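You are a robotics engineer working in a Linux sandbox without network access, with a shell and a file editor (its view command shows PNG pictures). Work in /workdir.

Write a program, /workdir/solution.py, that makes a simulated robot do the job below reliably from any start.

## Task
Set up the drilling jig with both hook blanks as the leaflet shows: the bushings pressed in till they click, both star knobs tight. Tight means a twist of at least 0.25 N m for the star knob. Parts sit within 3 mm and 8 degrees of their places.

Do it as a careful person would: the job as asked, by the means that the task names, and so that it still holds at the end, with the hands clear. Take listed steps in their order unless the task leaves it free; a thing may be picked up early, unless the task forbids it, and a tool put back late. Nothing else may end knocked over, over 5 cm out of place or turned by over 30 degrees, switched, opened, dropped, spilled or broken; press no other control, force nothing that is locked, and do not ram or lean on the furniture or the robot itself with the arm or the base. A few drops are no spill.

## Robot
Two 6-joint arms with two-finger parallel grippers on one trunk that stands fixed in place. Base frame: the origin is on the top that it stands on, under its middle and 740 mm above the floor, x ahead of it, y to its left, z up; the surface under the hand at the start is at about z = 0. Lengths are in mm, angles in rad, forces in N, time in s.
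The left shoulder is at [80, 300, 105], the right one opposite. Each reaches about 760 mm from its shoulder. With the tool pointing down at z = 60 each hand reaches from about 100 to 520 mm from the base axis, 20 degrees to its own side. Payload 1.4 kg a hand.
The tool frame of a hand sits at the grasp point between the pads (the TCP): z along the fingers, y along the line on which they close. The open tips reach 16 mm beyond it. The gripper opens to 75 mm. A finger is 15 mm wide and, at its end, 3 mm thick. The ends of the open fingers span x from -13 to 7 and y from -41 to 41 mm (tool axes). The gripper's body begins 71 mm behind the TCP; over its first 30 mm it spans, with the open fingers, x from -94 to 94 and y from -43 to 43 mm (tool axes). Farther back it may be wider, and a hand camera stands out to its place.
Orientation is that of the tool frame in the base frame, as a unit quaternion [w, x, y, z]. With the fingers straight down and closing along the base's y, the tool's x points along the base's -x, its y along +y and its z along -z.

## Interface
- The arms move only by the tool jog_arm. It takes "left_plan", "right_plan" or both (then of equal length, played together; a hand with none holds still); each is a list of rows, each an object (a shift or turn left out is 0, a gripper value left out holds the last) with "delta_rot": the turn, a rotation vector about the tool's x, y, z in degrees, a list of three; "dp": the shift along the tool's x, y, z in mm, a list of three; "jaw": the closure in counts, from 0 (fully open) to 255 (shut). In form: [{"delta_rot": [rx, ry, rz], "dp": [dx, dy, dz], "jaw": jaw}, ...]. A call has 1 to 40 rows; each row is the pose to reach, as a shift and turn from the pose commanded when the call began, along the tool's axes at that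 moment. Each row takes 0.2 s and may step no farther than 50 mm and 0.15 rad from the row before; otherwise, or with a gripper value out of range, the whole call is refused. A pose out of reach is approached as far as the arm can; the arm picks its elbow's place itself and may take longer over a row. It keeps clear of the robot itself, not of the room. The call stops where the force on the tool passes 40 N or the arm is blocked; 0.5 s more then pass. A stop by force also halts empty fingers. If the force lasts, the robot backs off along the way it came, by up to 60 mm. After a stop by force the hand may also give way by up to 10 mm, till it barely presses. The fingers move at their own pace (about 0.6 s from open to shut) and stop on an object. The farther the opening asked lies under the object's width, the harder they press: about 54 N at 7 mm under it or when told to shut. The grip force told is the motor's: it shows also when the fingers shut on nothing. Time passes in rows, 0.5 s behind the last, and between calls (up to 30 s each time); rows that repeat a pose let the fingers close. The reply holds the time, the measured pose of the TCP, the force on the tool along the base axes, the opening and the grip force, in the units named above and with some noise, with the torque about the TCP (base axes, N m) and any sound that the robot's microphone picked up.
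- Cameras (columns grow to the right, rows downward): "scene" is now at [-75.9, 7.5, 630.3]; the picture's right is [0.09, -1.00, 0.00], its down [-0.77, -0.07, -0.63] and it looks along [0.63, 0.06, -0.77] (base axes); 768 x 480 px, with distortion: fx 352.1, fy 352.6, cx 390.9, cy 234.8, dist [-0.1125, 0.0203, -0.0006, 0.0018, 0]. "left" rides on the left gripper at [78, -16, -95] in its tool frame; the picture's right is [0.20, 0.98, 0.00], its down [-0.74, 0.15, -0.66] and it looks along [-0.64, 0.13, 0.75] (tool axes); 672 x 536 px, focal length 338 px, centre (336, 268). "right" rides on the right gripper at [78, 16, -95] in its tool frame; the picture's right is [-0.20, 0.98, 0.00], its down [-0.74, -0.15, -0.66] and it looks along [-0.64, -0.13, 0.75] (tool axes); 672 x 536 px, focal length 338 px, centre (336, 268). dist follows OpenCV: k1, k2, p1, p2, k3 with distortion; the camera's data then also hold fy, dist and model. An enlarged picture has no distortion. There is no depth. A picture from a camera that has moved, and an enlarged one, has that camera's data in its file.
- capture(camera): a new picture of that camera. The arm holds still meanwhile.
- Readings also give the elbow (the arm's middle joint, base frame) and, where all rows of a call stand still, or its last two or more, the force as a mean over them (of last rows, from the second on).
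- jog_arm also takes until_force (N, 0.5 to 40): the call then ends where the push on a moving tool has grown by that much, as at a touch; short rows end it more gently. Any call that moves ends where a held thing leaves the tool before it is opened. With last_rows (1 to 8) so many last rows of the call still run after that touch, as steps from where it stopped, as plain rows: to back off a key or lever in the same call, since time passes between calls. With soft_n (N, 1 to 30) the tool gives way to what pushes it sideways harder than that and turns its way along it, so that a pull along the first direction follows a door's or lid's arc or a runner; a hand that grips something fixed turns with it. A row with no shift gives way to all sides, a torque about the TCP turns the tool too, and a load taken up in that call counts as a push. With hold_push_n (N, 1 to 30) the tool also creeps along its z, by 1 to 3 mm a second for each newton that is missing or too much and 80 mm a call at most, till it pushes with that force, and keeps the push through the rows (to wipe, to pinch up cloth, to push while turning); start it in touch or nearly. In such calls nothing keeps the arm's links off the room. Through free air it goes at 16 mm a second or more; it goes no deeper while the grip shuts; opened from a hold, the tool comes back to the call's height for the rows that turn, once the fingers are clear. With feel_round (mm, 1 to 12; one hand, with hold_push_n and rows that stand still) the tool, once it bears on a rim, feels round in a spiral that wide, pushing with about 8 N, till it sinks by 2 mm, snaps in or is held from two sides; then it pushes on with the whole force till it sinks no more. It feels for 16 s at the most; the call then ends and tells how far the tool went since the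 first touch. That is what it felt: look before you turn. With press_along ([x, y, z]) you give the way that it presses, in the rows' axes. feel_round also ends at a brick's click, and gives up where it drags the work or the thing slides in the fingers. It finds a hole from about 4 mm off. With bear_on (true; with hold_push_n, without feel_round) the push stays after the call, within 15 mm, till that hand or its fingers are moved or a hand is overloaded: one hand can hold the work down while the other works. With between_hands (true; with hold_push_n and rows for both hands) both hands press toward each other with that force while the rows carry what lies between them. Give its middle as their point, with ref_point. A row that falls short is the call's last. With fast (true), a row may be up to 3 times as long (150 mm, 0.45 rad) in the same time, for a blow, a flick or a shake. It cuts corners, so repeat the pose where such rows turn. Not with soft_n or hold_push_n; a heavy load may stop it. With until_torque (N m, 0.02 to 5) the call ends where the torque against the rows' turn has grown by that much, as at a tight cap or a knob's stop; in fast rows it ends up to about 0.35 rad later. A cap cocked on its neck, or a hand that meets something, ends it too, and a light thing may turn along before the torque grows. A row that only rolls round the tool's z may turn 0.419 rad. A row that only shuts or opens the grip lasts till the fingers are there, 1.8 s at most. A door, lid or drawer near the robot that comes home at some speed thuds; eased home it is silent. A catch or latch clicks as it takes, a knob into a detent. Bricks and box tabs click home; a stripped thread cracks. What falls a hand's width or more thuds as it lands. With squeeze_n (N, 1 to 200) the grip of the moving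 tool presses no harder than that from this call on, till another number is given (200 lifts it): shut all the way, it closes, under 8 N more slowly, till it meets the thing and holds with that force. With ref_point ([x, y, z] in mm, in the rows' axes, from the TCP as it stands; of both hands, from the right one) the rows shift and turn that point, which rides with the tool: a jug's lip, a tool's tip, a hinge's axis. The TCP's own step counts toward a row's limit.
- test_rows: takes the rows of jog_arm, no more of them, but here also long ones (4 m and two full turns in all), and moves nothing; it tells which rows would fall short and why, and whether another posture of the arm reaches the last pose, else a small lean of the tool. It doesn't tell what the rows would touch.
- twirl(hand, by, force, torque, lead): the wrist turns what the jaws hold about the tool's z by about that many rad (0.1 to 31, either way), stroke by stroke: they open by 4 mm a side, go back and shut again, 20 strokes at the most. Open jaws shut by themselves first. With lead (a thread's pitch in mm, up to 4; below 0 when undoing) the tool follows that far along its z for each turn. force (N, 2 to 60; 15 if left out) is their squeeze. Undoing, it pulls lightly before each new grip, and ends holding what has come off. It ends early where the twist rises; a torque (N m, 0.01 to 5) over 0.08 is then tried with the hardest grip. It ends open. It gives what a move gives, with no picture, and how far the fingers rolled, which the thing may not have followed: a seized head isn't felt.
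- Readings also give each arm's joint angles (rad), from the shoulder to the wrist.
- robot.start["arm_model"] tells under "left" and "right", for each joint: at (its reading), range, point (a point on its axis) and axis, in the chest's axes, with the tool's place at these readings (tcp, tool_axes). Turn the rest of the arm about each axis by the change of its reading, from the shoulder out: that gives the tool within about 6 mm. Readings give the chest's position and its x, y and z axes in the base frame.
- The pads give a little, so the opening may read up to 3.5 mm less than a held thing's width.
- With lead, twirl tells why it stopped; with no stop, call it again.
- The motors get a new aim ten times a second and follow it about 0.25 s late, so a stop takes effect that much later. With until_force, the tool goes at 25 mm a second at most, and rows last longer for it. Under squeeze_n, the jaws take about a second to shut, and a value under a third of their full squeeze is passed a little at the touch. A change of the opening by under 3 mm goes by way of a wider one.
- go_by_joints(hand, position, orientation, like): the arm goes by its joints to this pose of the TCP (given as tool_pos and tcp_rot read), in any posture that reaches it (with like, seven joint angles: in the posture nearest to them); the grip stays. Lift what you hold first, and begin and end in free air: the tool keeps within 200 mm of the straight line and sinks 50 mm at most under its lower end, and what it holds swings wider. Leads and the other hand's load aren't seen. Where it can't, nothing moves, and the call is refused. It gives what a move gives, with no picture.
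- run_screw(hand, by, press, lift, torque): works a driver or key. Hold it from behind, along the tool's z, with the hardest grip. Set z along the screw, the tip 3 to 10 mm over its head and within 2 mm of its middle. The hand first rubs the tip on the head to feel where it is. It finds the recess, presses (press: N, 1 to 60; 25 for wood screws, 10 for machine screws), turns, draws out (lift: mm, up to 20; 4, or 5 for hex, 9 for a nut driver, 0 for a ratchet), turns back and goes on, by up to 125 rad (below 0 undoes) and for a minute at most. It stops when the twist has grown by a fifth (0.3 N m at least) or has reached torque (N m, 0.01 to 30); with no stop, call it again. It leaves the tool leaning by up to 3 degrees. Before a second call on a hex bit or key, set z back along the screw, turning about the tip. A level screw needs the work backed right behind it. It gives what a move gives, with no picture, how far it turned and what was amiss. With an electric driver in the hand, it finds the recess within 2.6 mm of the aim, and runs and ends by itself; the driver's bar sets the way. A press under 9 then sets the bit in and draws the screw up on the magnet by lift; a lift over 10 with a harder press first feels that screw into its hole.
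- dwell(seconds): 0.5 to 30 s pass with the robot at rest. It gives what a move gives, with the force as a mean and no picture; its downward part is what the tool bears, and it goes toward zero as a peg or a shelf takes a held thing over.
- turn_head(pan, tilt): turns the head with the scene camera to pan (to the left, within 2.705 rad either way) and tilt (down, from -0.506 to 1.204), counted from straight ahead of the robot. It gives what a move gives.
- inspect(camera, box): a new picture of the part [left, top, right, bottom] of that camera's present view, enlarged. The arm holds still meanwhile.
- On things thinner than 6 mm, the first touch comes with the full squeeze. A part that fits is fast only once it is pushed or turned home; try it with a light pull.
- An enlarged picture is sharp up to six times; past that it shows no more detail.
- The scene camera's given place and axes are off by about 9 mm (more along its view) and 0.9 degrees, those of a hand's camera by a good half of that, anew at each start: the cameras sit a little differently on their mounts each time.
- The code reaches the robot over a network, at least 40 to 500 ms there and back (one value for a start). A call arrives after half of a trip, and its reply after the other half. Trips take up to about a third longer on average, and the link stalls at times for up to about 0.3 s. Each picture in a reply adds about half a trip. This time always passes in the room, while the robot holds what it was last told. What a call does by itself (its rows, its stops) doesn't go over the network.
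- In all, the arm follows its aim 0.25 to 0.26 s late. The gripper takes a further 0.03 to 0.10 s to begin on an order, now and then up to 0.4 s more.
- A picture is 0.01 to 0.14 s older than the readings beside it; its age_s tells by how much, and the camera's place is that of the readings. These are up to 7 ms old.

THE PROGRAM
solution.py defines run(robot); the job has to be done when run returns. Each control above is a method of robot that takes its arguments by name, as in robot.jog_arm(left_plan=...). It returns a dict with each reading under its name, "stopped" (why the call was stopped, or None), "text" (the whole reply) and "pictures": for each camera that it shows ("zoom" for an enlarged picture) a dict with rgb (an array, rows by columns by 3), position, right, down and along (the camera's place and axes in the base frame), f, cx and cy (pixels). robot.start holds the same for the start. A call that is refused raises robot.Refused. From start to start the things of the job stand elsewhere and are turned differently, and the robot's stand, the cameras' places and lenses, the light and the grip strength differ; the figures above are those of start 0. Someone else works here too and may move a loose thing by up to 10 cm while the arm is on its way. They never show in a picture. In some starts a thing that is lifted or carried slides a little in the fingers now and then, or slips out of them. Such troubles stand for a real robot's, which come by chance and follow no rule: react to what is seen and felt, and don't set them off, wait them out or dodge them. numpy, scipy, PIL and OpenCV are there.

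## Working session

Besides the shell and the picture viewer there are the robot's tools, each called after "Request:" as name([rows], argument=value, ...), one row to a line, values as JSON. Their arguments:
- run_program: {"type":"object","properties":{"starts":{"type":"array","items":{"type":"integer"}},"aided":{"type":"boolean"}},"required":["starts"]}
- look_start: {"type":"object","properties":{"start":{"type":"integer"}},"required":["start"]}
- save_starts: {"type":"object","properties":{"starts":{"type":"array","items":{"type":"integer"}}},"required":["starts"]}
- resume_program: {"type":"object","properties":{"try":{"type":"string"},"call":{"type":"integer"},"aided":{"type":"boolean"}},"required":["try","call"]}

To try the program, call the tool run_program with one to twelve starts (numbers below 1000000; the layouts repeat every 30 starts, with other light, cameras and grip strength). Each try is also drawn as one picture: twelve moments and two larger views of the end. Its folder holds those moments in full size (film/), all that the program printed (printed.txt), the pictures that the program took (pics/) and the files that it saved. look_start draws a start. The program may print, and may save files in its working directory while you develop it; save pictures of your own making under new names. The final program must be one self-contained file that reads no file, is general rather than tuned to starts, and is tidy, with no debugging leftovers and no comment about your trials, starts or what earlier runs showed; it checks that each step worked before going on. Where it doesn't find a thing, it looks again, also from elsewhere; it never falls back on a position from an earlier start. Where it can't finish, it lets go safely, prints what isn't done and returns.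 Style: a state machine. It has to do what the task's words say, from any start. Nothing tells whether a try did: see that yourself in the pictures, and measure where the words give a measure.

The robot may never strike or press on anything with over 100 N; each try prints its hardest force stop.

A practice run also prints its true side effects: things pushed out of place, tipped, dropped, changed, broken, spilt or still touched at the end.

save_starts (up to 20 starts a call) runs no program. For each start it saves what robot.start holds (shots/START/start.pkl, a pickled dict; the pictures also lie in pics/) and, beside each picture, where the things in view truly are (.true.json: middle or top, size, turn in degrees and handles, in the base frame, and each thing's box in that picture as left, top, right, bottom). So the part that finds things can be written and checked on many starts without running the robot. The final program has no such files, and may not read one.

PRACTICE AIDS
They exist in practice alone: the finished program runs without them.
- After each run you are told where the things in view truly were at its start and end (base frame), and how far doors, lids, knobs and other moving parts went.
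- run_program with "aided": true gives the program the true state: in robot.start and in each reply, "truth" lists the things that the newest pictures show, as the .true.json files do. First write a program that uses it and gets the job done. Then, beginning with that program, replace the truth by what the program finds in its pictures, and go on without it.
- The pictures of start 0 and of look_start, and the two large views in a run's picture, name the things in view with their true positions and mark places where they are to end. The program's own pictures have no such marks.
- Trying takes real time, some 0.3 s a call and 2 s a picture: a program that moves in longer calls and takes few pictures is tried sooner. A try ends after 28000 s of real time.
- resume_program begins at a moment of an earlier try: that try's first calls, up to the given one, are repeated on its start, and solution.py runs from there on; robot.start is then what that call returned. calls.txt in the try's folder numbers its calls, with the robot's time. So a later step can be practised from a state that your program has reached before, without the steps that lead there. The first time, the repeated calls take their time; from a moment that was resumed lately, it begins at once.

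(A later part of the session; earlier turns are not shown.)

```bash
cd /workdir; cat src/a_math.py src/b_shape.py src/c_models.py
```

```text
"""Sets up the drilling jig as its leaflet shows.

All that is known of the room is kept as solids in the frame of the build
board. Cameras, arms and parts are located by fitting these solids to the edges
in the pictures, and each part is steered onto its seat under the hand's camera.
"""

import contextlib
import enum
import itertools
import math
from collections import Counter
from dataclasses import dataclass

import cv2
import numpy as np
from scipy.spatial import ConvexHull
from scipy.spatial.transform import Rotation

# ---------------------------------------------------------------------------
# Poses (4 x 4 matrices, millimetres)
# ---------------------------------------------------------------------------

DEG = math.pi / 180
UP = np.array([0.0, 0.0, 1.0])
X, Y, Z = 0, 1, 2
inv = np.linalg.inv
norm = np.linalg.norm


class Trouble(Exception):
    """A step did not go as intended."""


def pose(position=(0, 0, 0), rotation=None):
    T = np.eye(4)
    T[:3, 3] = position
    if rotation is not None:
        T[:3, :3] = rotation
    return T


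def shift(x=0.0, y=0.0, z=0.0):
    return pose((x, y, z))


def turn(axis, angle):
    """Rotation about X, Y or Z; an array of angles gives an array of poses."""
    c, s = np.cos(angle), np.sin(angle)
    i, j = (axis + 1) % 3, (axis + 2) % 3
    T = np.zeros(np.shape(angle) + (4, 4)) + np.eye(4)
    T[..., i, i], T[..., i, j], T[..., j, i], T[..., j, j] = c, -s, s, c
    return T


def rot_matrix(vector):
    return cv2.Rodrigues(np.asarray(vector, float))[0]


def rot_vector(T):
    return Rotation.from_matrix(T[..., :3, :3]).as_rotvec()


def about(point, vector, move=(0, 0, 0)):
    """Turn by a rotation vector about a point, then shift."""
    R = rot_matrix(vector)
    return pose(point - R @ point + move, R)


def apply(T, points):
    """Move points by a pose, or a list of points by each of many poses."""
    origin = T[:3, 3] if T.ndim == 2 else T[..., None, :3, 3]
    return np.asarray(points, float) @ np.swapaxes(T[..., :3, :3], -1, -2) + origin


def heading(T):
    return math.atan2(T[1, 0], T[0, 0])


def angle_between(a, b):
    return math.atan2(norm(np.cross(a, b)), np.dot(a, b))


def turn_onto(a, b):
    """The shortest rotation vector that takes direction a to direction b."""
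    axis = np.cross(a, b)
    return axis / max(norm(axis), 1e-12) * angle_between(a, b)


def gap(A, B):
    """Distance and angle between poses."""
    cos = (np.sum(A[..., :3, :3] * B[..., :3, :3], (-1, -2)) - 1) / 2
    return norm(A[..., :3, 3] - B[..., :3, 3], axis=-1), np.arccos(np.clip(cos, -1, 1))


def between(A, B, count):
    """Poses in so many even steps along the straight line from A to B."""
    vector, move = rot_vector(B @ inv(A)), B[:3, 3] - A[:3, 3]
    return np.array([about(A[:3, 3], vector * k, move * k) @ A for k in np.arange(1, count + 1) / count])



# ---------------------------------------------------------------------------
# Solids
# ---------------------------------------------------------------------------

# Log brightness, redness and blueness of each material, and their spreads.
PALETTE = {
    'unknown': (4.80, -0.10, -0.10, 3.00, 3.00, 3.00),
    'robot': (4.80, -0.10, -0.10, 3.00, 3.00, 3.00),
    'table': (5.00, -0.19, -0.02, 0.40, 0.08, 0.08),
    'paper': (5.30, -0.19, 0.00, 0.40, 0.10, 0.10),
    'board': (4.58, -0.41, -0.17, 0.40, 0.10, 0.09),
    'base': (5.15, -0.10, -0.17, 0.50, 0.09, 0.11),
    'cleat': (4.90, 0.00, -0.31, 0.50, 0.11, 0.13),
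    'fence': (4.37, 0.05, -0.20, 0.40, 0.15, 0.13),
    'red': (4.35, 0.64, -0.07, 0.50, 0.25, 0.15),
    'blank': (4.80, -0.07, -0.21, 0.60, 0.10, 0.14),
    'steel': (4.95, -0.15, -0.07, 0.55, 0.12, 0.13),
    'blue': (4.66, -0.55, 0.51, 0.40, 0.20, 0.20),
    'brass': (4.25, 0.03, -1.00, 0.60, 0.25, 0.35),
    'black': (4.00, -0.20, 0.00, 0.50, 0.12, 0.13),
    'finger': (3.90, -0.20, 0.03, 0.50, 0.11, 0.11),
}
MATERIALS = list(PALETTE)
COLOURS = np.array(list(PALETTE.values()), np.float32)


def rectangle(x0, x1, y0, y1):
    return np.array([(x0, y0), (x1, y0), (x1, y1), (x0, y1)], float)


def arc(x, y, radius, start, end, count):
    a = np.linspace(start, end, count) * DEG
    return np.stack([x + radius * np.cos(a), y + radius * np.sin(a)], 1)


def circle(radius, x=0.0, y=0.0, count=28):
    return arc(x, y, radius, 0, 360, count + 1)[:-1]


def inset(outline, by):
    """A counter-clockwise outline with its sides moved inward."""
    side = np.roll(outline, -1, 0) - outline
    inward = np.stack([-side[:, 1], side[:, 0]], 1) / norm(side, axis=1)[:, None]
    before = np.roll(inward, 1, 0)
    return outline + by * (inward + before) / (1 + np.sum(inward * before, 1))[:, None]


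def ring(outline, z):
    return np.column_stack([outline, np.full(len(outline), float(z))])


def walls(outline, z0, z1, bevel=0.0):
    """The rings of an upright prism, with bevelled rims if asked."""
    if not bevel:
        return [ring(outline, z0), ring(outline, z1)]
    rim = inset(outline, bevel)
    return [ring(rim, z0), ring(outline, z0 + abs(bevel)), ring(outline, z1 - abs(bevel)), ring(rim, z1)]


def turned(profile, x=0.0, y=0.0):
    """The rings of a lathe part from its (radius, z) profile."""
    return [ring(circle(r, x, y), z) for r, z in profile]


def block(material, x0, x1, y0, y1, z0, z1):
    return material, walls(rectangle(*sorted((x0, x1)), *sorted((y0, y1))), z0, z1), []


def lattice(low, high, spacing):
    """Points at most so far apart that fill a box."""
    axes = [np.linspace(a, b, math.ceil((b - a) / spacing) + 1) for a, b in zip(low, high)]
    return np.stack(np.meshgrid(*axes), -1).reshape(-1, len(axes))


class Shape:
    """Solids made of stacked rings, with sample points along their edges.

    Each solid is (material, rings, bores); a bore is a stack of rings too.
    """

    def __init__(self, solids, spacing=1.5):
        self.faces, materials, stacks = [], [], []
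        for material, rings, bores in solids:
            bottom, top = [], []
            for k, stack in enumerate([rings, *bores]):
                first = sum(len(r) for r in stacks)
                stacks.extend(stack)
                index = first + np.arange(len(stack) * len(stack[0])).reshape(len(stack), -1)
                index = index[:, ::-1] if k else index
                bottom.append(index[0, ::-1])
                top.append(index[-1])
                for low, high in zip(index, index[1:]):
                    quads = np.stack([low, np.roll(low, -1), np.roll(high, -1), high], 1)
                    self.faces.extend([quad] for quad in quads)
            self.faces.extend([bottom, top])
            materials.extend([MATERIALS.index(material)] * (len(self.faces) - len(materials)))
        self.vertices = np.vstack(stacks)
        self.materials = np.array(materials)
        corners = [self.vertices[loops[0]] for loops in self.faces]
        self.middles = np.array([c.mean(0) for c in corners])
        normals = np.array([np.cross(c, np.roll(c, -1, 0)).sum(0) for c in corners])
        self.normals = normals / norm(normals, axis=1)[:, None]
        self._sample_edges(spacing)

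    def _sample_edges(self, spacing):
        owner = {(a, b): k for k, loops in enumerate(self.faces) for loop in loops
                 for a, b in zip(loop, np.roll(loop, -1))}
        edges = np.array([(a, b, k, owner[b, a]) for (a, b), k in owner.items() if a < b])
        span = self.vertices[edges[:, 1]] - self.vertices[edges[:, 0]]
        length = norm(span, axis=1)
        counts = np.maximum(np.round(length / spacing), 1).astype(int)
        self.edge_of = np.repeat(np.arange(len(edges)), counts)
        self.fraction = np.concatenate([(np.arange(n) + 0.5) / n for n in counts])[:, None]
        self.ends = edges[self.edge_of, :2]
        self.sides = edges[self.edge_of, 2:]
        self.points = self.vertices[self.ends[:, 0]] + self.fraction * span[self.edge_of]
        self.tangents = (span / length[:, None])[self.edge_of]
        bend = np.sum(self.normals[self.sides[:, 0]] * self.normals[self.sides[:, 1]], 1)
        self.sharp = bend < math.cos(35 * DEG)

# ---------------------------------------------------------------------------
# The workplace, in the frame of the build board (origin on the table under its middle)
# ---------------------------------------------------------------------------

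BOTH = (1, -1)
BOARD_SIZE, BOARD_TOP = (260, 680), 11.0
BASE_TOP, STUD_TOP = 29.0, 70.0
STUD_X, STUD_Y = -5.0, 98.0
THREAD_LENGTH, THREAD_PITCH = 7.3, 1.25
BASE_PLACE = shift(15)
LEAFLET_WIDTH, LEAFLET_DEPTH, LEAFLET_HEIGHT = 420.0, 150.0, 265.0

TABLE = Shape([block('table', -415, 370, -600, 600, -20, 0)], 200)
SURROUNDS = Shape([block('unknown', 355, 420, -700, 700, 0, 700), block('unknown', -480, 420, -700, -590, 0, 700),
                   block('unknown', -480, 420, 610, 700, 0, 80)], 200)
BOARD = Shape([block('board', -130, 130, -340, 340, 0, BOARD_TOP)], 2.5)
FITTINGS = Shape([solid for s in BOTH for solid in (
    block('cleat', -7, 37, s * 121, s * 131, BOARD_TOP, 19.2),
    block('cleat', 15 + s * 56, 15 + s * 66, -40, 40, BOARD_TOP, 19.2),
    block('cleat', s * 80, s * 88, 166, 234, BOARD_TOP, 19),
    block('cleat', s * 80, s * 88, -200, -160, BOARD_TOP, 19),
    ('cleat', walls(rectangle(s * 35 - 15, s * 35 + 15, -255, -225), BOARD_TOP, 22),
     [walls(circle(6.9, s * 35, -240), BOARD_TOP, 22)]))])
BASE = Shape([block('base', -55, 55, -120, 120, BOARD_TOP, BASE_TOP),
              block('fence', -38, -23.4, -79.8, 79.8, BASE_TOP - 1, 34.1),
              *(('steel', turned([(3.95, BASE_TOP), (3.95, STUD_TOP - 0.9), (3.05, STUD_TOP)], STUD_X, s * STUD_Y), [])
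                for s in BOTH)])
LEAFLET = Shape([('paper', [ring(rectangle(x, x + 4, -LEAFLET_WIDTH / 2, LEAFLET_WIDTH / 2), z)
                            for x, z in ((0, 0), (LEAFLET_DEPTH, LEAFLET_HEIGHT))], [])], 4)

# ---------------------------------------------------------------------------
# The robot's outward shape
# ---------------------------------------------------------------------------

POST = Shape([('robot', [*turned([(58, 0), (58, 20), (36, 24)]), ring(circle(36, -150), 480)], [])], 200)
PEDESTAL = Shape([('robot', turned([(50, -105), (50, 60)]), []), block('robot', -38, 38, -104, 104, -105, -101)], 200)
LIMBS = [Shape([block('robot', *box)], 200) for box in (
    (-45, 45, -48, 48, -40, 310), (-45, 285, -45, 45, -40, 105), (-40, 40, -45, 45, -110, 40), (-95, 110, -50, 50, -190, 16))]

TIP = 16.0
FULL_OPENING = 75.0
# Sections of a finger in the tool frame: z, back and front x, inner and outer y from the pad.
FINGER_SECTIONS = np.array([(-60.8, -88.0, 4.0, 5.45, 25.2), (-48.7, -63.4, 6.0, 3.07, 23.2),
                            (-11.4, -28.7, 6.66, 0.64, 7.05), (11.6, -8.7, 6.3, -0.25, 3.3),
                            (TIP, -3.4, 5.85, 0.0, 2.64)])
PALM = Shape([block('finger', -92, 4, -45, 45, -100, -70)], 200)


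def finger_shape(side, with_carriage):
    rings = [ring(rectangle(back, front, *sorted((side * inner, side * outer))), z)
             for z, back, front, inner, outer in FINGER_SECTIONS]
    carriage = [block('finger', -15.8, 6.3, -35.4 * side, 22.9 * side, -68.8, -63)] if with_carriage else []
    return Shape([('finger', rings, []), *carriage], 1.0)


FINGERS = {(side, carriage): finger_shape(side, carriage) for side in BOTH for carriage in (False, True)}


def finger_points(opening, levels):
    """Points on both fingers' sections at these levels."""
    points = []
    for z in levels:
        back, front, inner, outer = (np.interp(z, FINGER_SECTIONS[:, 0], column) for column in FINGER_SECTIONS.T[1:])
        points.append(lattice((back, inner + opening / 2, z), (front, outer + opening / 2, z), 7 - z / 8))
    points = np.vstack(points)
    return np.vstack([points, points * (1, -1, 1)])


def hand_points(side, opening):
    """Points on the fingertips, on the rest of the fingers, and on the body and its camera."""
    body = np.vstack([lattice((-92, -45, -100), (6, 45, -70), 30), lattice((-80, -36, -170), (-8, 36, -130), 40),
                      lattice((66, -14, -116), (94, 14, -90), 14) - (0, 16 * side, 0)])
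    return finger_points(opening, (TIP, 11.6, 6)), finger_points(opening, (-2, -11, -23, -36, -49, -61)), body


# ---------------------------------------------------------------------------
# The parts: their shapes, their symmetries and the ways to grip them
# ---------------------------------------------------------------------------

LEAN_STEP = 7.5 * DEG
LEANS = np.arange(0, 360, 7.5) * DEG


@dataclass
class Pinch:
    """The fingers close along an axis of the part through a centre, from any side round that axis."""
    centre: tuple
    axis: int
    width: float
    depths: tuple       # how far the tips may reach past the centre, best first
    seats: bool = True  # whether the part may go onto the jig from this grip


@dataclass
class Grip:
    tool: np.ndarray    # in the part's frame
    pinch: Pinch
    cost: float

    @property
    def opening(self):
        return min(self.pinch.width + 13, FULL_OPENING)


class Kind:
    """A kind of part. Its frame lies in its middle, with z up as it sits in the jig."""

    def __init__(self, name, solids, pieces, fold, pinches, rests, spacing=1.5):
        self.name, self.shape = name, Shape(solids, spacing)
        self.pieces = [np.vstack(rings) for rings in pieces]
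        # A part is known by the colour of its last solid.
        self.material, mark, _ = solids[-1]
        self.marks = self.pieces if len(solids) == 1 else [np.vstack(mark)]
        self.area = ConvexHull(np.vstack(self.marks)[:, :2]).volume
        self.round = fold > 2
        self.twins = turn(Z, np.arange(fold) * 360 / fold * DEG)
        self.rests = rests
        self.size = np.ptp(self.shape.vertices, axis=0)
        self.radius = norm(self.shape.vertices, axis=1).max()
        self.long = self.radius > 60
        self.bulk = lattice(-self.size / 2, self.size / 2, 10)
        self.attitudes = list(self._attitudes(fold))
        hulls = [ConvexHull(piece).equations for piece in self.pieces]
        self.grips = [self._grip(pinch, flip, rank, lean, hulls) for pinch in pinches
                      for flip in (BOTH if fold == 1 else (1,)) for rank in range(len(pinch.depths)) for lean in LEANS]

    def _attitudes(self, fold):
        """The ways in which the part may lie, each with its odds."""
        if self.round:
            tilts = [turn(Y, tilt * DEG) for tilt in (0, 25, 50, 75, 100, 125, 155, 180)]
        else:
            tilts = [turn(X, tilt * DEG) for tilt in ((0, 90, 180, 270) if len(self.rests) > 1 else (0,))]
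        for number, tilt in enumerate(tilts):
            count = max(round(16 * norm(tilt[:2, 2])), 1) if self.round else round(self.radius / 1.5 / fold)
            for yaw in np.arange(count) * 360 / count / (1 if self.round else fold):
                yield turn(Z, yaw * DEG) @ tilt, 0.95 if number else 1.0

    @staticmethod
    def _grip(pinch, flip, rank, lean, hulls):
        y, z = flip * np.eye(3)[pinch.axis], -np.eye(3)[Y if pinch.axis == Z else Z]
        square = pose(pinch.centre, np.stack([np.cross(y, z), y, z], 1))
        tool = square @ turn(Y, lean) @ shift(z=pinch.depths[rank] - TIP)
        fingers = apply(tool, finger_points(pinch.width + 4, (TIP, 10, 4, -2, -8, -14, -20, -30, -40)))
        blocked = any(np.any(np.all(fingers @ hull[:, :3].T + hull[:, 3] < 1, 1)) for hull in hulls)
        return Grip(tool, pinch, math.inf if blocked else 0.6 * rank + (0 if pinch.seats else 3))

    def lowest(self, T):
        return apply(T, self.shape.vertices)[:, 2].min()

    def highest(self, T):
        return apply(T, self.shape.vertices)[:, 2].max()

    def clearance(self, T):
        """How far the fingers have to rise from a grip to be clear of the part."""
        return self.highest(T) - T[2, 3] + 12

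    def nearest_twin(self, goal, T):
        """Of the poses that look just like the goal, the one that T reaches with the least turn."""
        if self.round:
            return pose(goal[:3, 3], rot_matrix(turn_onto(T[:3, 2], goal[:3, 2])) @ T[:3, :3])
        twins = goal @ self.twins
        return twins[np.argmin(gap(twins, T)[1])]


def nest_plate():
    outside = walls(rectangle(-112, 112, -26, 26), -4, 4)
    holes = [walls(circle(4.6, s * STUD_Y, -8), -4, 4) for s in BOTH]
    pocket = np.array([(-35.7, -20.7), (35.7, -20.7), (35.7, 20.7), (5, 20.7), (5, 4.7), (-35.7, 4.7)])
    pockets = [walls(pocket + (s * 43, 0), -4, 4) for s in BOTH]
    return Kind('nest plate', [('red', outside, holes + pockets)], [outside], 1,
                [Pinch((-2, 0, 0), Y, 52, (2.5, 1.2, 0, -1))], [np.eye(4)])


def guide_bar():
    outside = walls(rectangle(-112, 112, -14, 14), -5, 5)
    holes = [walls(circle(r, s * x), -5, 5) for s in BOTH for r, x in ((4.3, STUD_Y), (6, 43))]
    return Kind('guide bar', [('steel', outside, holes), block('blue', -26, 26, -8, 8, 4.8, 5.1)], [outside], 2,
                [Pinch((0, 0, 0), Y, 28, (3.3, 2, 0.5))], [np.eye(4)])


def hook_blank():
    heel, tip = arc(28, -13, 7, -90, 0, 6), arc(27.2, 12.2, 7.8, 0, 170, 11)
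    outline = np.vstack([[(-35, -20)], heel, tip, arc(11.3, 12.7, 8.9, -12, -80, 5), [(10.5, 3.8), (-35, 3.8)]])
    shank, hook = np.vstack([[(-35, -20)], heel, [(35, 3.8), (-35, 3.8)]]), np.vstack([[(16, 3.8), (35, 3.8)], tip])
    pinches = [Pinch((-6, -8, 4.5), Y, 24, (3.8, 2.3, 0.8)), Pinch((0, -4.5, 0), X, 70, (5, 3), False),
               Pinch((0, -8, 0), Z, 19, (5,), False)]
    return Kind('hook blank', [('blank', walls(outline, -9.4, 9.4), [])],
                [walls(shank, -9.4, 9.4), walls(hook, -9.4, 9.4)], 1, pinches, [np.eye(4), turn(X, 90 * DEG)], 1.0)


def drill_bushing():
    outside = turned([(5.4, -9), (6, -8.4), (6, 1), (9, 1), (9, 8.4), (8.4, 9)])
    bore = turned([(2.45, -9), (2.45, 8.1), (3.3, 9)])
    return Kind('drill bushing', [('brass', outside, [bore])], [outside[1:3], outside[3:5]], 24,
                [Pinch((0, 0, 5), Y, 18, (2.6, 1.3))], [np.eye(4), turn(Y, 90 * DEG)], 0.6)


def star_knob():
    def section(z, radius, lobes=0.0):
        a = np.arange(40) * 9 * DEG
        return ring(circle(1, count=40) * (radius + lobes * np.cos(5 * a))[:, None], z - 12.5)

    outside = [section(0, 10.3), section(10.5, 10.3), section(10.5, 16.5, 1.7), section(12.9, 19, 1.7),
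               section(21.8, 19, 1.7), section(25, 16.5, 1.7)]
    return Kind('star knob', [('black', outside, [turned([(4.2, -12.5), (4.2, 12.5)])])],
                [outside[:2], outside[2:]], 20, [Pinch((0, 0, 5), Y, 40, (6.5, 3.5))], [np.eye(4), turn(Y, 90 * DEG)], 1.0)


KINDS = PLATE, BLANK, BAR, BUSHING, KNOB = nest_plate(), hook_blank(), guide_bar(), drill_bushing(), star_knob()


@dataclass(eq=False)
class Thing:
    name: str
    shape: Shape
    pose: np.ndarray
    kind: Kind = None


@dataclass(eq=False)
class Seat:
    """A place in the jig, given in the frame of the base or of the part that carries it."""
    name: str
    kind: Kind
    host: str
    place: np.ndarray
    entry: float        # how far over its place the part first meets the jig
    let_go: float = 0.0  # how far over its place the fingers have to leave it
    part: Thing = None
    done: bool = False
    fast: bool = False  # whether a bushing has clicked, or a knob is tight


def leaflet_steps():
    """The seats in the leaflet's order, the left one of a pair first."""
    sides = (('left', 1), ('right', -1))
    return [
        Seat('nest plate', PLATE, 'base', shift(STUD_X + 8, 0, 33) @ turn(Z, -90 * DEG), 41, 4),
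        *(Seat(f'{name} blank', BLANK, 'nest plate', shift(-43 * s, 0, 5.5), 8, 0.5) for name, s in sides),
        Seat('guide bar', BAR, 'base', shift(STUD_X, 0, 53) @ turn(Z, -90 * DEG), 22),
        *(Seat(f'{name} bushing', BUSHING, 'guide bar', shift(-43 * s, 0, 4), 10) for name, s in sides),
        *(Seat(f'{name} knob', KNOB, 'base', shift(STUD_X, STUD_Y * s, 70.5), 12, THREAD_LENGTH) for name, s in sides)]
```

```bash
cd /workdir; cat src/d_vision.py src/e_world.py
```

```text
# ---------------------------------------------------------------------------
# Vision: solids are drawn where they are believed to be, and their edges are
# moved onto the edges of the picture
# ---------------------------------------------------------------------------

NEAR_PLANE = 15.0
TONE = np.array([[1 / 3, 1 / 3, 1 / 3], [1, -1, 0], [0, -1, 1]], np.float32)
CONTRAST = np.array([1.0, 1.3, 1.3], np.float32)


def tones(rgb):
    """Log brightness, redness and blueness."""
    return np.log(np.asarray(rgb, np.float32) + 8) @ TONE.T


class View:
    """A picture without distortion, and the pose of the camera that took it."""

    def __init__(self, picture, camera_pose):
        self.rgb = cv2.GaussianBlur(np.asarray(picture['rgb'], np.float32), (0, 0), 0.6)
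        self.height, self.width = self.rgb.shape[:2]
        self.f = float(picture['f'])
        self.centre = np.array([picture['cx'], picture['cy']], float) - 0.5
        self.pose = camera_pose
        self.cast = None

    def project(self, points):
        local = apply(inv(self.pose), points)
        return self.pixels(local), local[..., 2]

    def pixels(self, local):
        return local[..., :2] / np.maximum(local[..., 2:], 1e-3) * self.f + self.centre

    def rays(self, uv):
        uv = np.asarray(uv, float)
        return np.concatenate([(uv - self.centre) / self.f, np.ones(uv.shape[:-1] + (1,))], -1)

    def on_plane(self, uv, z):
        ray = self.rays(uv) @ self.pose[:3, :3].T
        return self.pose[:3, 3] + ray * (z - self.pose[2, 3]) / ray[..., 2:]

    def inside(self, uv, margin=0):
        return ((uv[..., 0] >= margin) & (uv[..., 0] <= self.width - 1 - margin)
                & (uv[..., 1] >= margin) & (uv[..., 1] <= self.height - 1 - margin))


def clip_near(loop):
    if loop[:, 2].min() >= NEAR_PLANE:
        return loop
    kept = []
    for a, b in zip(loop, np.roll(loop, -1, 0)):
        if a[2] >= NEAR_PLANE:
            kept.append(a)
        if (a[2] >= NEAR_PLANE) != (b[2] >= NEAR_PLANE):
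            kept.append(a + (b - a) * (NEAR_PLANE - a[2]) / (b[2] - a[2]))
    return np.array(kept).reshape(-1, 3)


class Drawing:
    """The face, body and material that each pixel of a view should show."""

    def __init__(self, view, bodies):
        self.view, self.names = view, list(bodies)
        self.face = np.zeros((view.height, view.width), np.int32)
        nearness = self.nearness = np.zeros(self.face.shape, np.float32)
        planes, owners, materials = [np.zeros((1, 3))], [[-1]], [[0]]
        across = ((np.arange(view.width) - view.centre[0]) / view.f).astype(np.float32)
        down = ((np.arange(view.height) - view.centre[1]) / view.f).astype(np.float32)[:, None]
        size, count = np.array([view.width, view.height]), 1
        for number, (shape, T) in enumerate(bodies.values()):
            M = inv(view.pose) @ T
            vertices, normals = apply(M, shape.vertices), shape.normals @ M[:3, :3].T
            offsets = np.sum(normals * apply(M, shape.middles), 1)
            plane = (normals / np.minimum(offsets, -1e-6)[:, None]).astype(np.float32)
            uv, ahead = view.pixels(vertices), vertices[:, 2].min() >= NEAR_PLANE
            unseen = vertices[:, 2].max() < NEAR_PLANE or ahead and np.any((uv.max(0) < 0) | (uv.min(0) > size))
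            for k in [] if unseen else np.flatnonzero(offsets < -1e-3):
                loops = [uv[loop] if ahead else view.pixels(clip_near(vertices[loop])) for loop in shape.faces[k]]
                if len(loops[0]) < 3:
                    continue
                u0, v0 = np.maximum(loops[0].min(0), 0).astype(int)
                u1, v1 = np.minimum(loops[0].max(0) + 2, size).astype(int)
                if u1 <= u0 or v1 <= v0:
                    continue
                mask = np.zeros((v1 - v0, u1 - u0), np.uint8)
                cv2.fillPoly(mask, [((p - (u0, v0)) * 16).astype(np.int32) for p in loops if len(p) > 2], 1, shift=4)
                near = plane[k, 0] * across[u0:u1] + (plane[k, 1] * down[v0:v1] + plane[k, 2])
                near = np.minimum(near, np.float32(1 / max(vertices[shape.faces[k][0], 2].min(), NEAR_PLANE)))
                front = (mask > 0) & (near > nearness[v0:v1, u0:u1])
                nearness[v0:v1, u0:u1][front] = near[front]
                self.face[v0:v1, u0:u1][front] = count + k
            planes.append(plane)
            owners.append([number] * len(plane))
            materials.append(shape.materials)
            count += len(plane)
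        self.planes, self.owners = np.vstack(planes), np.concatenate(owners)
        self.materials = np.concatenate(materials)

    def face_at(self, uv):
        u = np.clip(np.round(uv[:, 0]), 0, self.view.width - 1).astype(int)
        v = np.clip(np.round(uv[:, 1]), 0, self.view.height - 1).astype(int)
        return self.face[v, u]

    def mask(self, names):
        return np.isin(self.owners, [self.names.index(n) for n in names if n in self.names])[self.face]

    def colour_cast(self):
        """How the picture's tones differ from the nominal ones, judged on the large surfaces."""
        material = self.materials[self.face[::6, ::6]]
        large = np.isin(material, [MATERIALS.index(m) for m in ('table', 'board', 'base')])
        if large.sum() < 200:
            return np.zeros(3, np.float32)
        return np.median(tones(self.view.rgb[::6, ::6][large]) - COLOURS[material[large], :3], 0)


def likeness(tone, material):
    """From 0 to 1: how well the tones suit the materials."""
    model = COLOURS[material]
    return np.exp(-0.5 * np.sum(((tone - model[..., :3]) / model[..., 3:]) ** 2, -1) / 2)


class Edges:
    """The visible edge points of some bodies in a view, and the picture's edges near each."""

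    CHOICES = 4

    def __init__(self, drawing, bodies, names, spacing):
        view = self.view = drawing.view
        eye = view.pose[:3, 3]
        hand = drawing.mask([n for n in drawing.names if 'finger' in n and n not in names])
        hand = cv2.dilate(hand.astype(np.uint8), np.ones((7, 7), np.uint8))
        found = []
        for name in names:
            shape, T = bodies[name]
            sight = apply(inv(T), eye) - shape.points
            facing = np.einsum('nkj,nj->nk', shape.normals[shape.sides], sight) > 0
            index = np.flatnonzero((facing[:, 0] != facing[:, 1]) | (facing[:, 0] & shape.sharp))
            points = apply(T, shape.points[index])
            uv, depth = view.project(points)
            seen = view.inside(uv, 3) & (depth > NEAR_PLANE)
            index, points, uv, depth = index[seen], points[seen], uv[seen], depth[seen]
            along = view.project(points + 0.1 * shape.tangents[index] @ T[:3, :3].T)[0] - uv
            normal = along[:, ::-1] * (-1, 1) / (norm(along, axis=1)[:, None] + 1e-9)
            faces = np.stack([drawing.face_at(uv + s * normal) for s in (-1.7, 1.7)], 1)
            behind = 1 / np.maximum(np.einsum('nkj,nj->nk', drawing.planes[faces], view.rays(uv)), 1e-6)
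            clear = behind > depth[:, None] - 1.5 - 2 * depth[:, None] / view.f
            own = drawing.owners[faces] == drawing.names.index(name)
            keep = clear.any(1) & (clear | own).all(1) & own.any(1) & (norm(along, axis=1) > 0.015 * view.f / depth)
            keep &= hand[uv[:, 1].astype(int), uv[:, 0].astype(int)] == 0
            cell = np.column_stack([uv // spacing, shape.sides[index].min(1)])[keep]
            pick = np.flatnonzero(keep)[np.unique(cell, axis=0, return_index=True)[1]]
            sides = np.stack([drawing.materials[drawing.face_at(uv[pick] + s * normal[pick])] for s in (-2.5, 2.5)], 1)
            found.append((points[pick], uv[pick], normal[pick], sides))
        self.points, self.uv, self.normal, self.sides = map(np.concatenate, zip(*found))
        self.outline = self.sides[:, 0] != self.sides[:, 1]

    def search(self, reach):
        """Find the likeliest few edges within so many pixels of each point."""
        view, count = self.view, len(self.uv)
        steps = np.arange(-reach - 3, reach + 4, dtype=np.float32)
        line = self.uv[:, None] + steps[None, :, None] * self.normal[:, None]
        aside = (self.normal[:, ::-1] * (1, -1))[:, None]
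        rgb = sum(cv2.remap(view.rgb, (line + s * aside).astype(np.float32), None, cv2.INTER_LINEAR,
                            borderMode=cv2.BORDER_REPLICATE) for s in (-1.3, 0, 1.3)) / 3
        tone = tones(rgb) - view.cast
        contrast = norm((tone[:, 4:-2] - tone[:, 2:-4]) * CONTRAST, axis=2)
        before, after = (tone[:, :-6] + tone[:, 1:-5]) / 2, (tone[:, 6:] + tone[:, 5:-1]) / 2
        match = (0.05 + likeness(before, self.sides[:, :1])) * (0.05 + likeness(after, self.sides[:, 1:]))
        slope = norm(rgb[:, 4:-2] - rgb[:, 2:-4], axis=2)
        peak = np.zeros(slope.shape, bool)
        peak[:, 1:-1] = (slope[:, 1:-1] >= slope[:, :-2]) & (slope[:, 1:-1] > slope[:, 2:])
        score = peak * view.inside(line[:, 3:-3], 1) * match * contrast ** 3 / (contrast ** 3 + 0.13 ** 3)
        best = np.argsort(-score, 1)[:, :self.CHOICES]
        rows = np.arange(count)[:, None]
        a, b, c = (slope[rows, np.clip(best + d, 0, 2 * reach)] for d in (-1, 0, 1))
        self.offsets = best - reach + np.clip(0.5 * (a - c) / np.minimum(a - 2 * b + c, -1e-6), -0.5, 0.5)
        self.scores = score[rows, best] * np.where(self.outline, 1.0, 0.5)[:, None]

    def linearise(self, D, pivot, axes):
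        """Pixel shifts across the edges under the displacement D, and their rates of change."""
        points = apply(D, self.points)
        uv, depth = self.view.project(points)
        slant = np.sum(self.normal * (uv - self.view.centre), 1)
        push = np.column_stack([self.normal * self.view.f, -slant]) / depth[:, None] @ self.view.pose[:3, :3].T
        rates = np.hstack([push @ axes, np.cross(points - apply(D, pivot), push) @ axes])
        return np.sum((uv - self.uv) * self.normal, 1), rates


@dataclass
class Fit:
    move: np.ndarray        # displacement of the fitted bodies, in the world
    support: float          # share of their outline that the pictures confirm
    count: int              # number of outline points looked at
    information: np.ndarray  # what the pictures tell about the six parameters


def align(views, bodies, names, pivot, sigma, axes=np.eye(3), riders=()):
    """Displace the named bodies as one so that their edges meet those of the pictures.

    sigma holds the doubt (mm along the axes, degrees about them through the pivot).
    Riders move along, but their edges do not count.
    """
    pivot, sigma = np.asarray(pivot, float), np.asarray(sigma, float) * np.repeat([1, DEG], 3)
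    x, information, edges = np.zeros(6), np.diag(sigma ** -2), []
    rng = np.random.default_rng(0)

    def displacement(x):
        return about(pivot, axes @ x[3:], axes @ x[:3])

    def refine(x, back, widths):
        for width in widths:
            parts = [e.linearise(displacement(x) @ back, apply(inv(back), pivot), axes) for e in edges]
            moved, rates = map(np.concatenate, zip(*parts))
            miss = offsets - moved[:, None]
            share = scores * np.exp(-0.5 * (miss / width) ** 2)
            total = share.sum(1)
            weight = share / (total + 0.08)[:, None] / (1.5 * width) ** 2
            information = rates.T @ (rates * weight.sum(1)[:, None]) + np.diag(sigma ** -2)
            x = x + np.linalg.solve(information, rates.T @ (weight * miss).sum(1) - x / sigma ** 2)
        return x, information, total

    for stage in range(5):
        back = inv(displacement(x))
        placed = {n: (s, displacement(x) @ T if n in names or n in riders else T) for n, (s, T) in bodies.items()}
        edges = []
        for view in views:
            drawing = Drawing(view, placed)
            view.cast = drawing.colour_cast()
            edges.append(Edges(drawing, placed, names, 5 if stage else 7))
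        edges = [e for e in edges if len(e.uv)]
        if sum(len(e.uv) for e in edges) < 12:
            return Fit(np.eye(4), 0.0, 0, np.zeros((6, 6)))
        rates = np.vstack([e.linearise(np.eye(4), apply(displacement(x), pivot), axes)[1] for e in edges])
        if stage == 0:
            reach = int(np.clip(2.5 * np.percentile(norm(rates * sigma, axis=1), 80), 6, 90))
        for e in edges:
            e.search(reach)
        offsets, scores = np.vstack([e.offsets for e in edges]), np.vstack([e.scores for e in edges])
        starts, width = [x], min(reach / 3, 2.0)
        if stage == 0 and reach > 8:
            width = max(reach / 9, 2.0)
            starts += best_guesses(rng, rates, sigma, offsets, scores, width)
        widths = np.geomspace(width, max(width / 2.5, 0.6), 10)
        trials = [refine(start, back, widths) for start in starts]
        x, information, total = max(trials, key=lambda t: 0.3 * np.log(0.08 + t[2]).sum() - 0.5 * np.sum((t[0] / sigma) ** 2))
        if reach <= 4:
            break
        reach = max(reach // 3, 4)
    outline = np.concatenate([e.outline for e in edges])
    support = float(np.mean(total[outline] > 0.05)) if outline.any() else 0.0
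    return Fit(displacement(x), support, int(outline.sum()), information - np.diag(sigma ** -2))


def best_guesses(rng, rates, sigma, offsets, scores, width, count=5):
    """Draw displacements within the doubt and keep those that bring the most edges together."""
    some = rng.permutation(len(rates))[:250]
    guesses = rng.normal(size=(1500, 6)) * sigma * 1.2
    for spread in (0.3, None):
        miss = (offsets[some] - (guesses @ rates[some].T)[..., None]).astype(np.float32)
        merit = np.log(0.15 + np.sum(scores[some] * np.exp(-0.5 * (miss / (1.3 * width)) ** 2), 2)).sum(1)
        order = np.argsort(-merit)
        if spread is None:
            return list(guesses[order[:4 * count:4]])
        guesses = np.repeat(guesses[order[:30]], 30, 0) + rng.normal(size=(900, 6)) * sigma * spread


# ---------------------------------------------------------------------------
# What is where
# ---------------------------------------------------------------------------

class World:
    """The things in the room, as far as they are known."""

    def __init__(self):
        self.things = {}
        self.seats = leaflet_steps()
        for name, shape in (('table', TABLE), ('board', BOARD), ('fittings', FITTINGS)):
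            self.add(name, shape, np.eye(4))
        self.add('base', BASE, BASE_PLACE)

    def add(self, name, shape, T, kind=None):
        self.things[name] = Thing(name, shape, T, kind)
        return self.things[name]

    def add_part(self, kind, T):
        name = next(name for k in range(99) if (name := f'{kind.name} {k}') not in self.things)
        return self.add(name, kind.shape, T, kind)

    def remove(self, thing):
        del self.things[thing.name]

    def bodies(self, without=None):
        return {name: (thing.shape, thing.pose) for name, thing in self.things.items() if thing is not without}

    def seated(self):
        return [seat.part for seat in self.seats if seat.part]

    def loose(self, kind=None):
        return [thing for thing in self.things.values()
                if thing.kind and kind in (None, thing.kind) and thing not in self.seated()]

    def landmarks(self):
        return ['board', 'fittings', 'base', *(part.name for part in self.seated() if not part.kind.round)]

    def host(self, seat):
        return next((other.part for other in self.seats if other.name == seat.host), self.things['base'])

    def seat_pose(self, seat):
        return self.host(seat).pose @ seat.place

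    def wanted(self, kind):
        return sum(seat.kind is kind and not seat.part for seat in self.seats)

    def terrain(self, without=None):
        return Terrain({**self.bodies(without), 'surrounds': (SURROUNDS, np.eye(4))})


class Terrain:
    """The height of everything, as seen from far above."""

    EYE, CELL = 20000.0, 2.0

    def __init__(self, bodies):
        picture = {'rgb': np.zeros((680, 440, 3)), 'f': self.EYE / self.CELL, 'cx': 240, 'cy': 340}
        self.view = View(picture, shift(z=self.EYE) @ turn(X, 180 * DEG))
        nearness = np.maximum(Drawing(self.view, bodies).nearness, 1 / self.EYE)
        self.maps = {0: (self.EYE - 1 / nearness.astype(float)).astype(np.float32)}

    def height(self, points, margin=0):
        """The highest ground within the margin of each point, sideways; the lowest for a margin below zero."""
        if margin not in self.maps:
            disc = cv2.getStructuringElement(cv2.MORPH_ELLIPSE, (2 * round(abs(margin) / self.CELL) + 1,) * 2)
            self.maps[margin] = (cv2.dilate if margin > 0 else cv2.erode)(self.maps[0], disc)
        scale = self.view.f / (self.EYE - points[..., 2])
        u = np.clip(points[..., 0] * scale + self.view.centre[0] + 0.5, 0, self.view.width - 1)
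        v = np.clip(self.view.centre[1] + 0.5 - points[..., 1] * scale, 0, self.view.height - 1)
        return self.maps[margin][v.astype(int), u.astype(int)]

    def room(self, points, sideways, below):
        """By how much the lowest of the points clears the margins; below zero it does not."""
        return (points[..., 2] - self.height(points, sideways)).min(-1) - below
```

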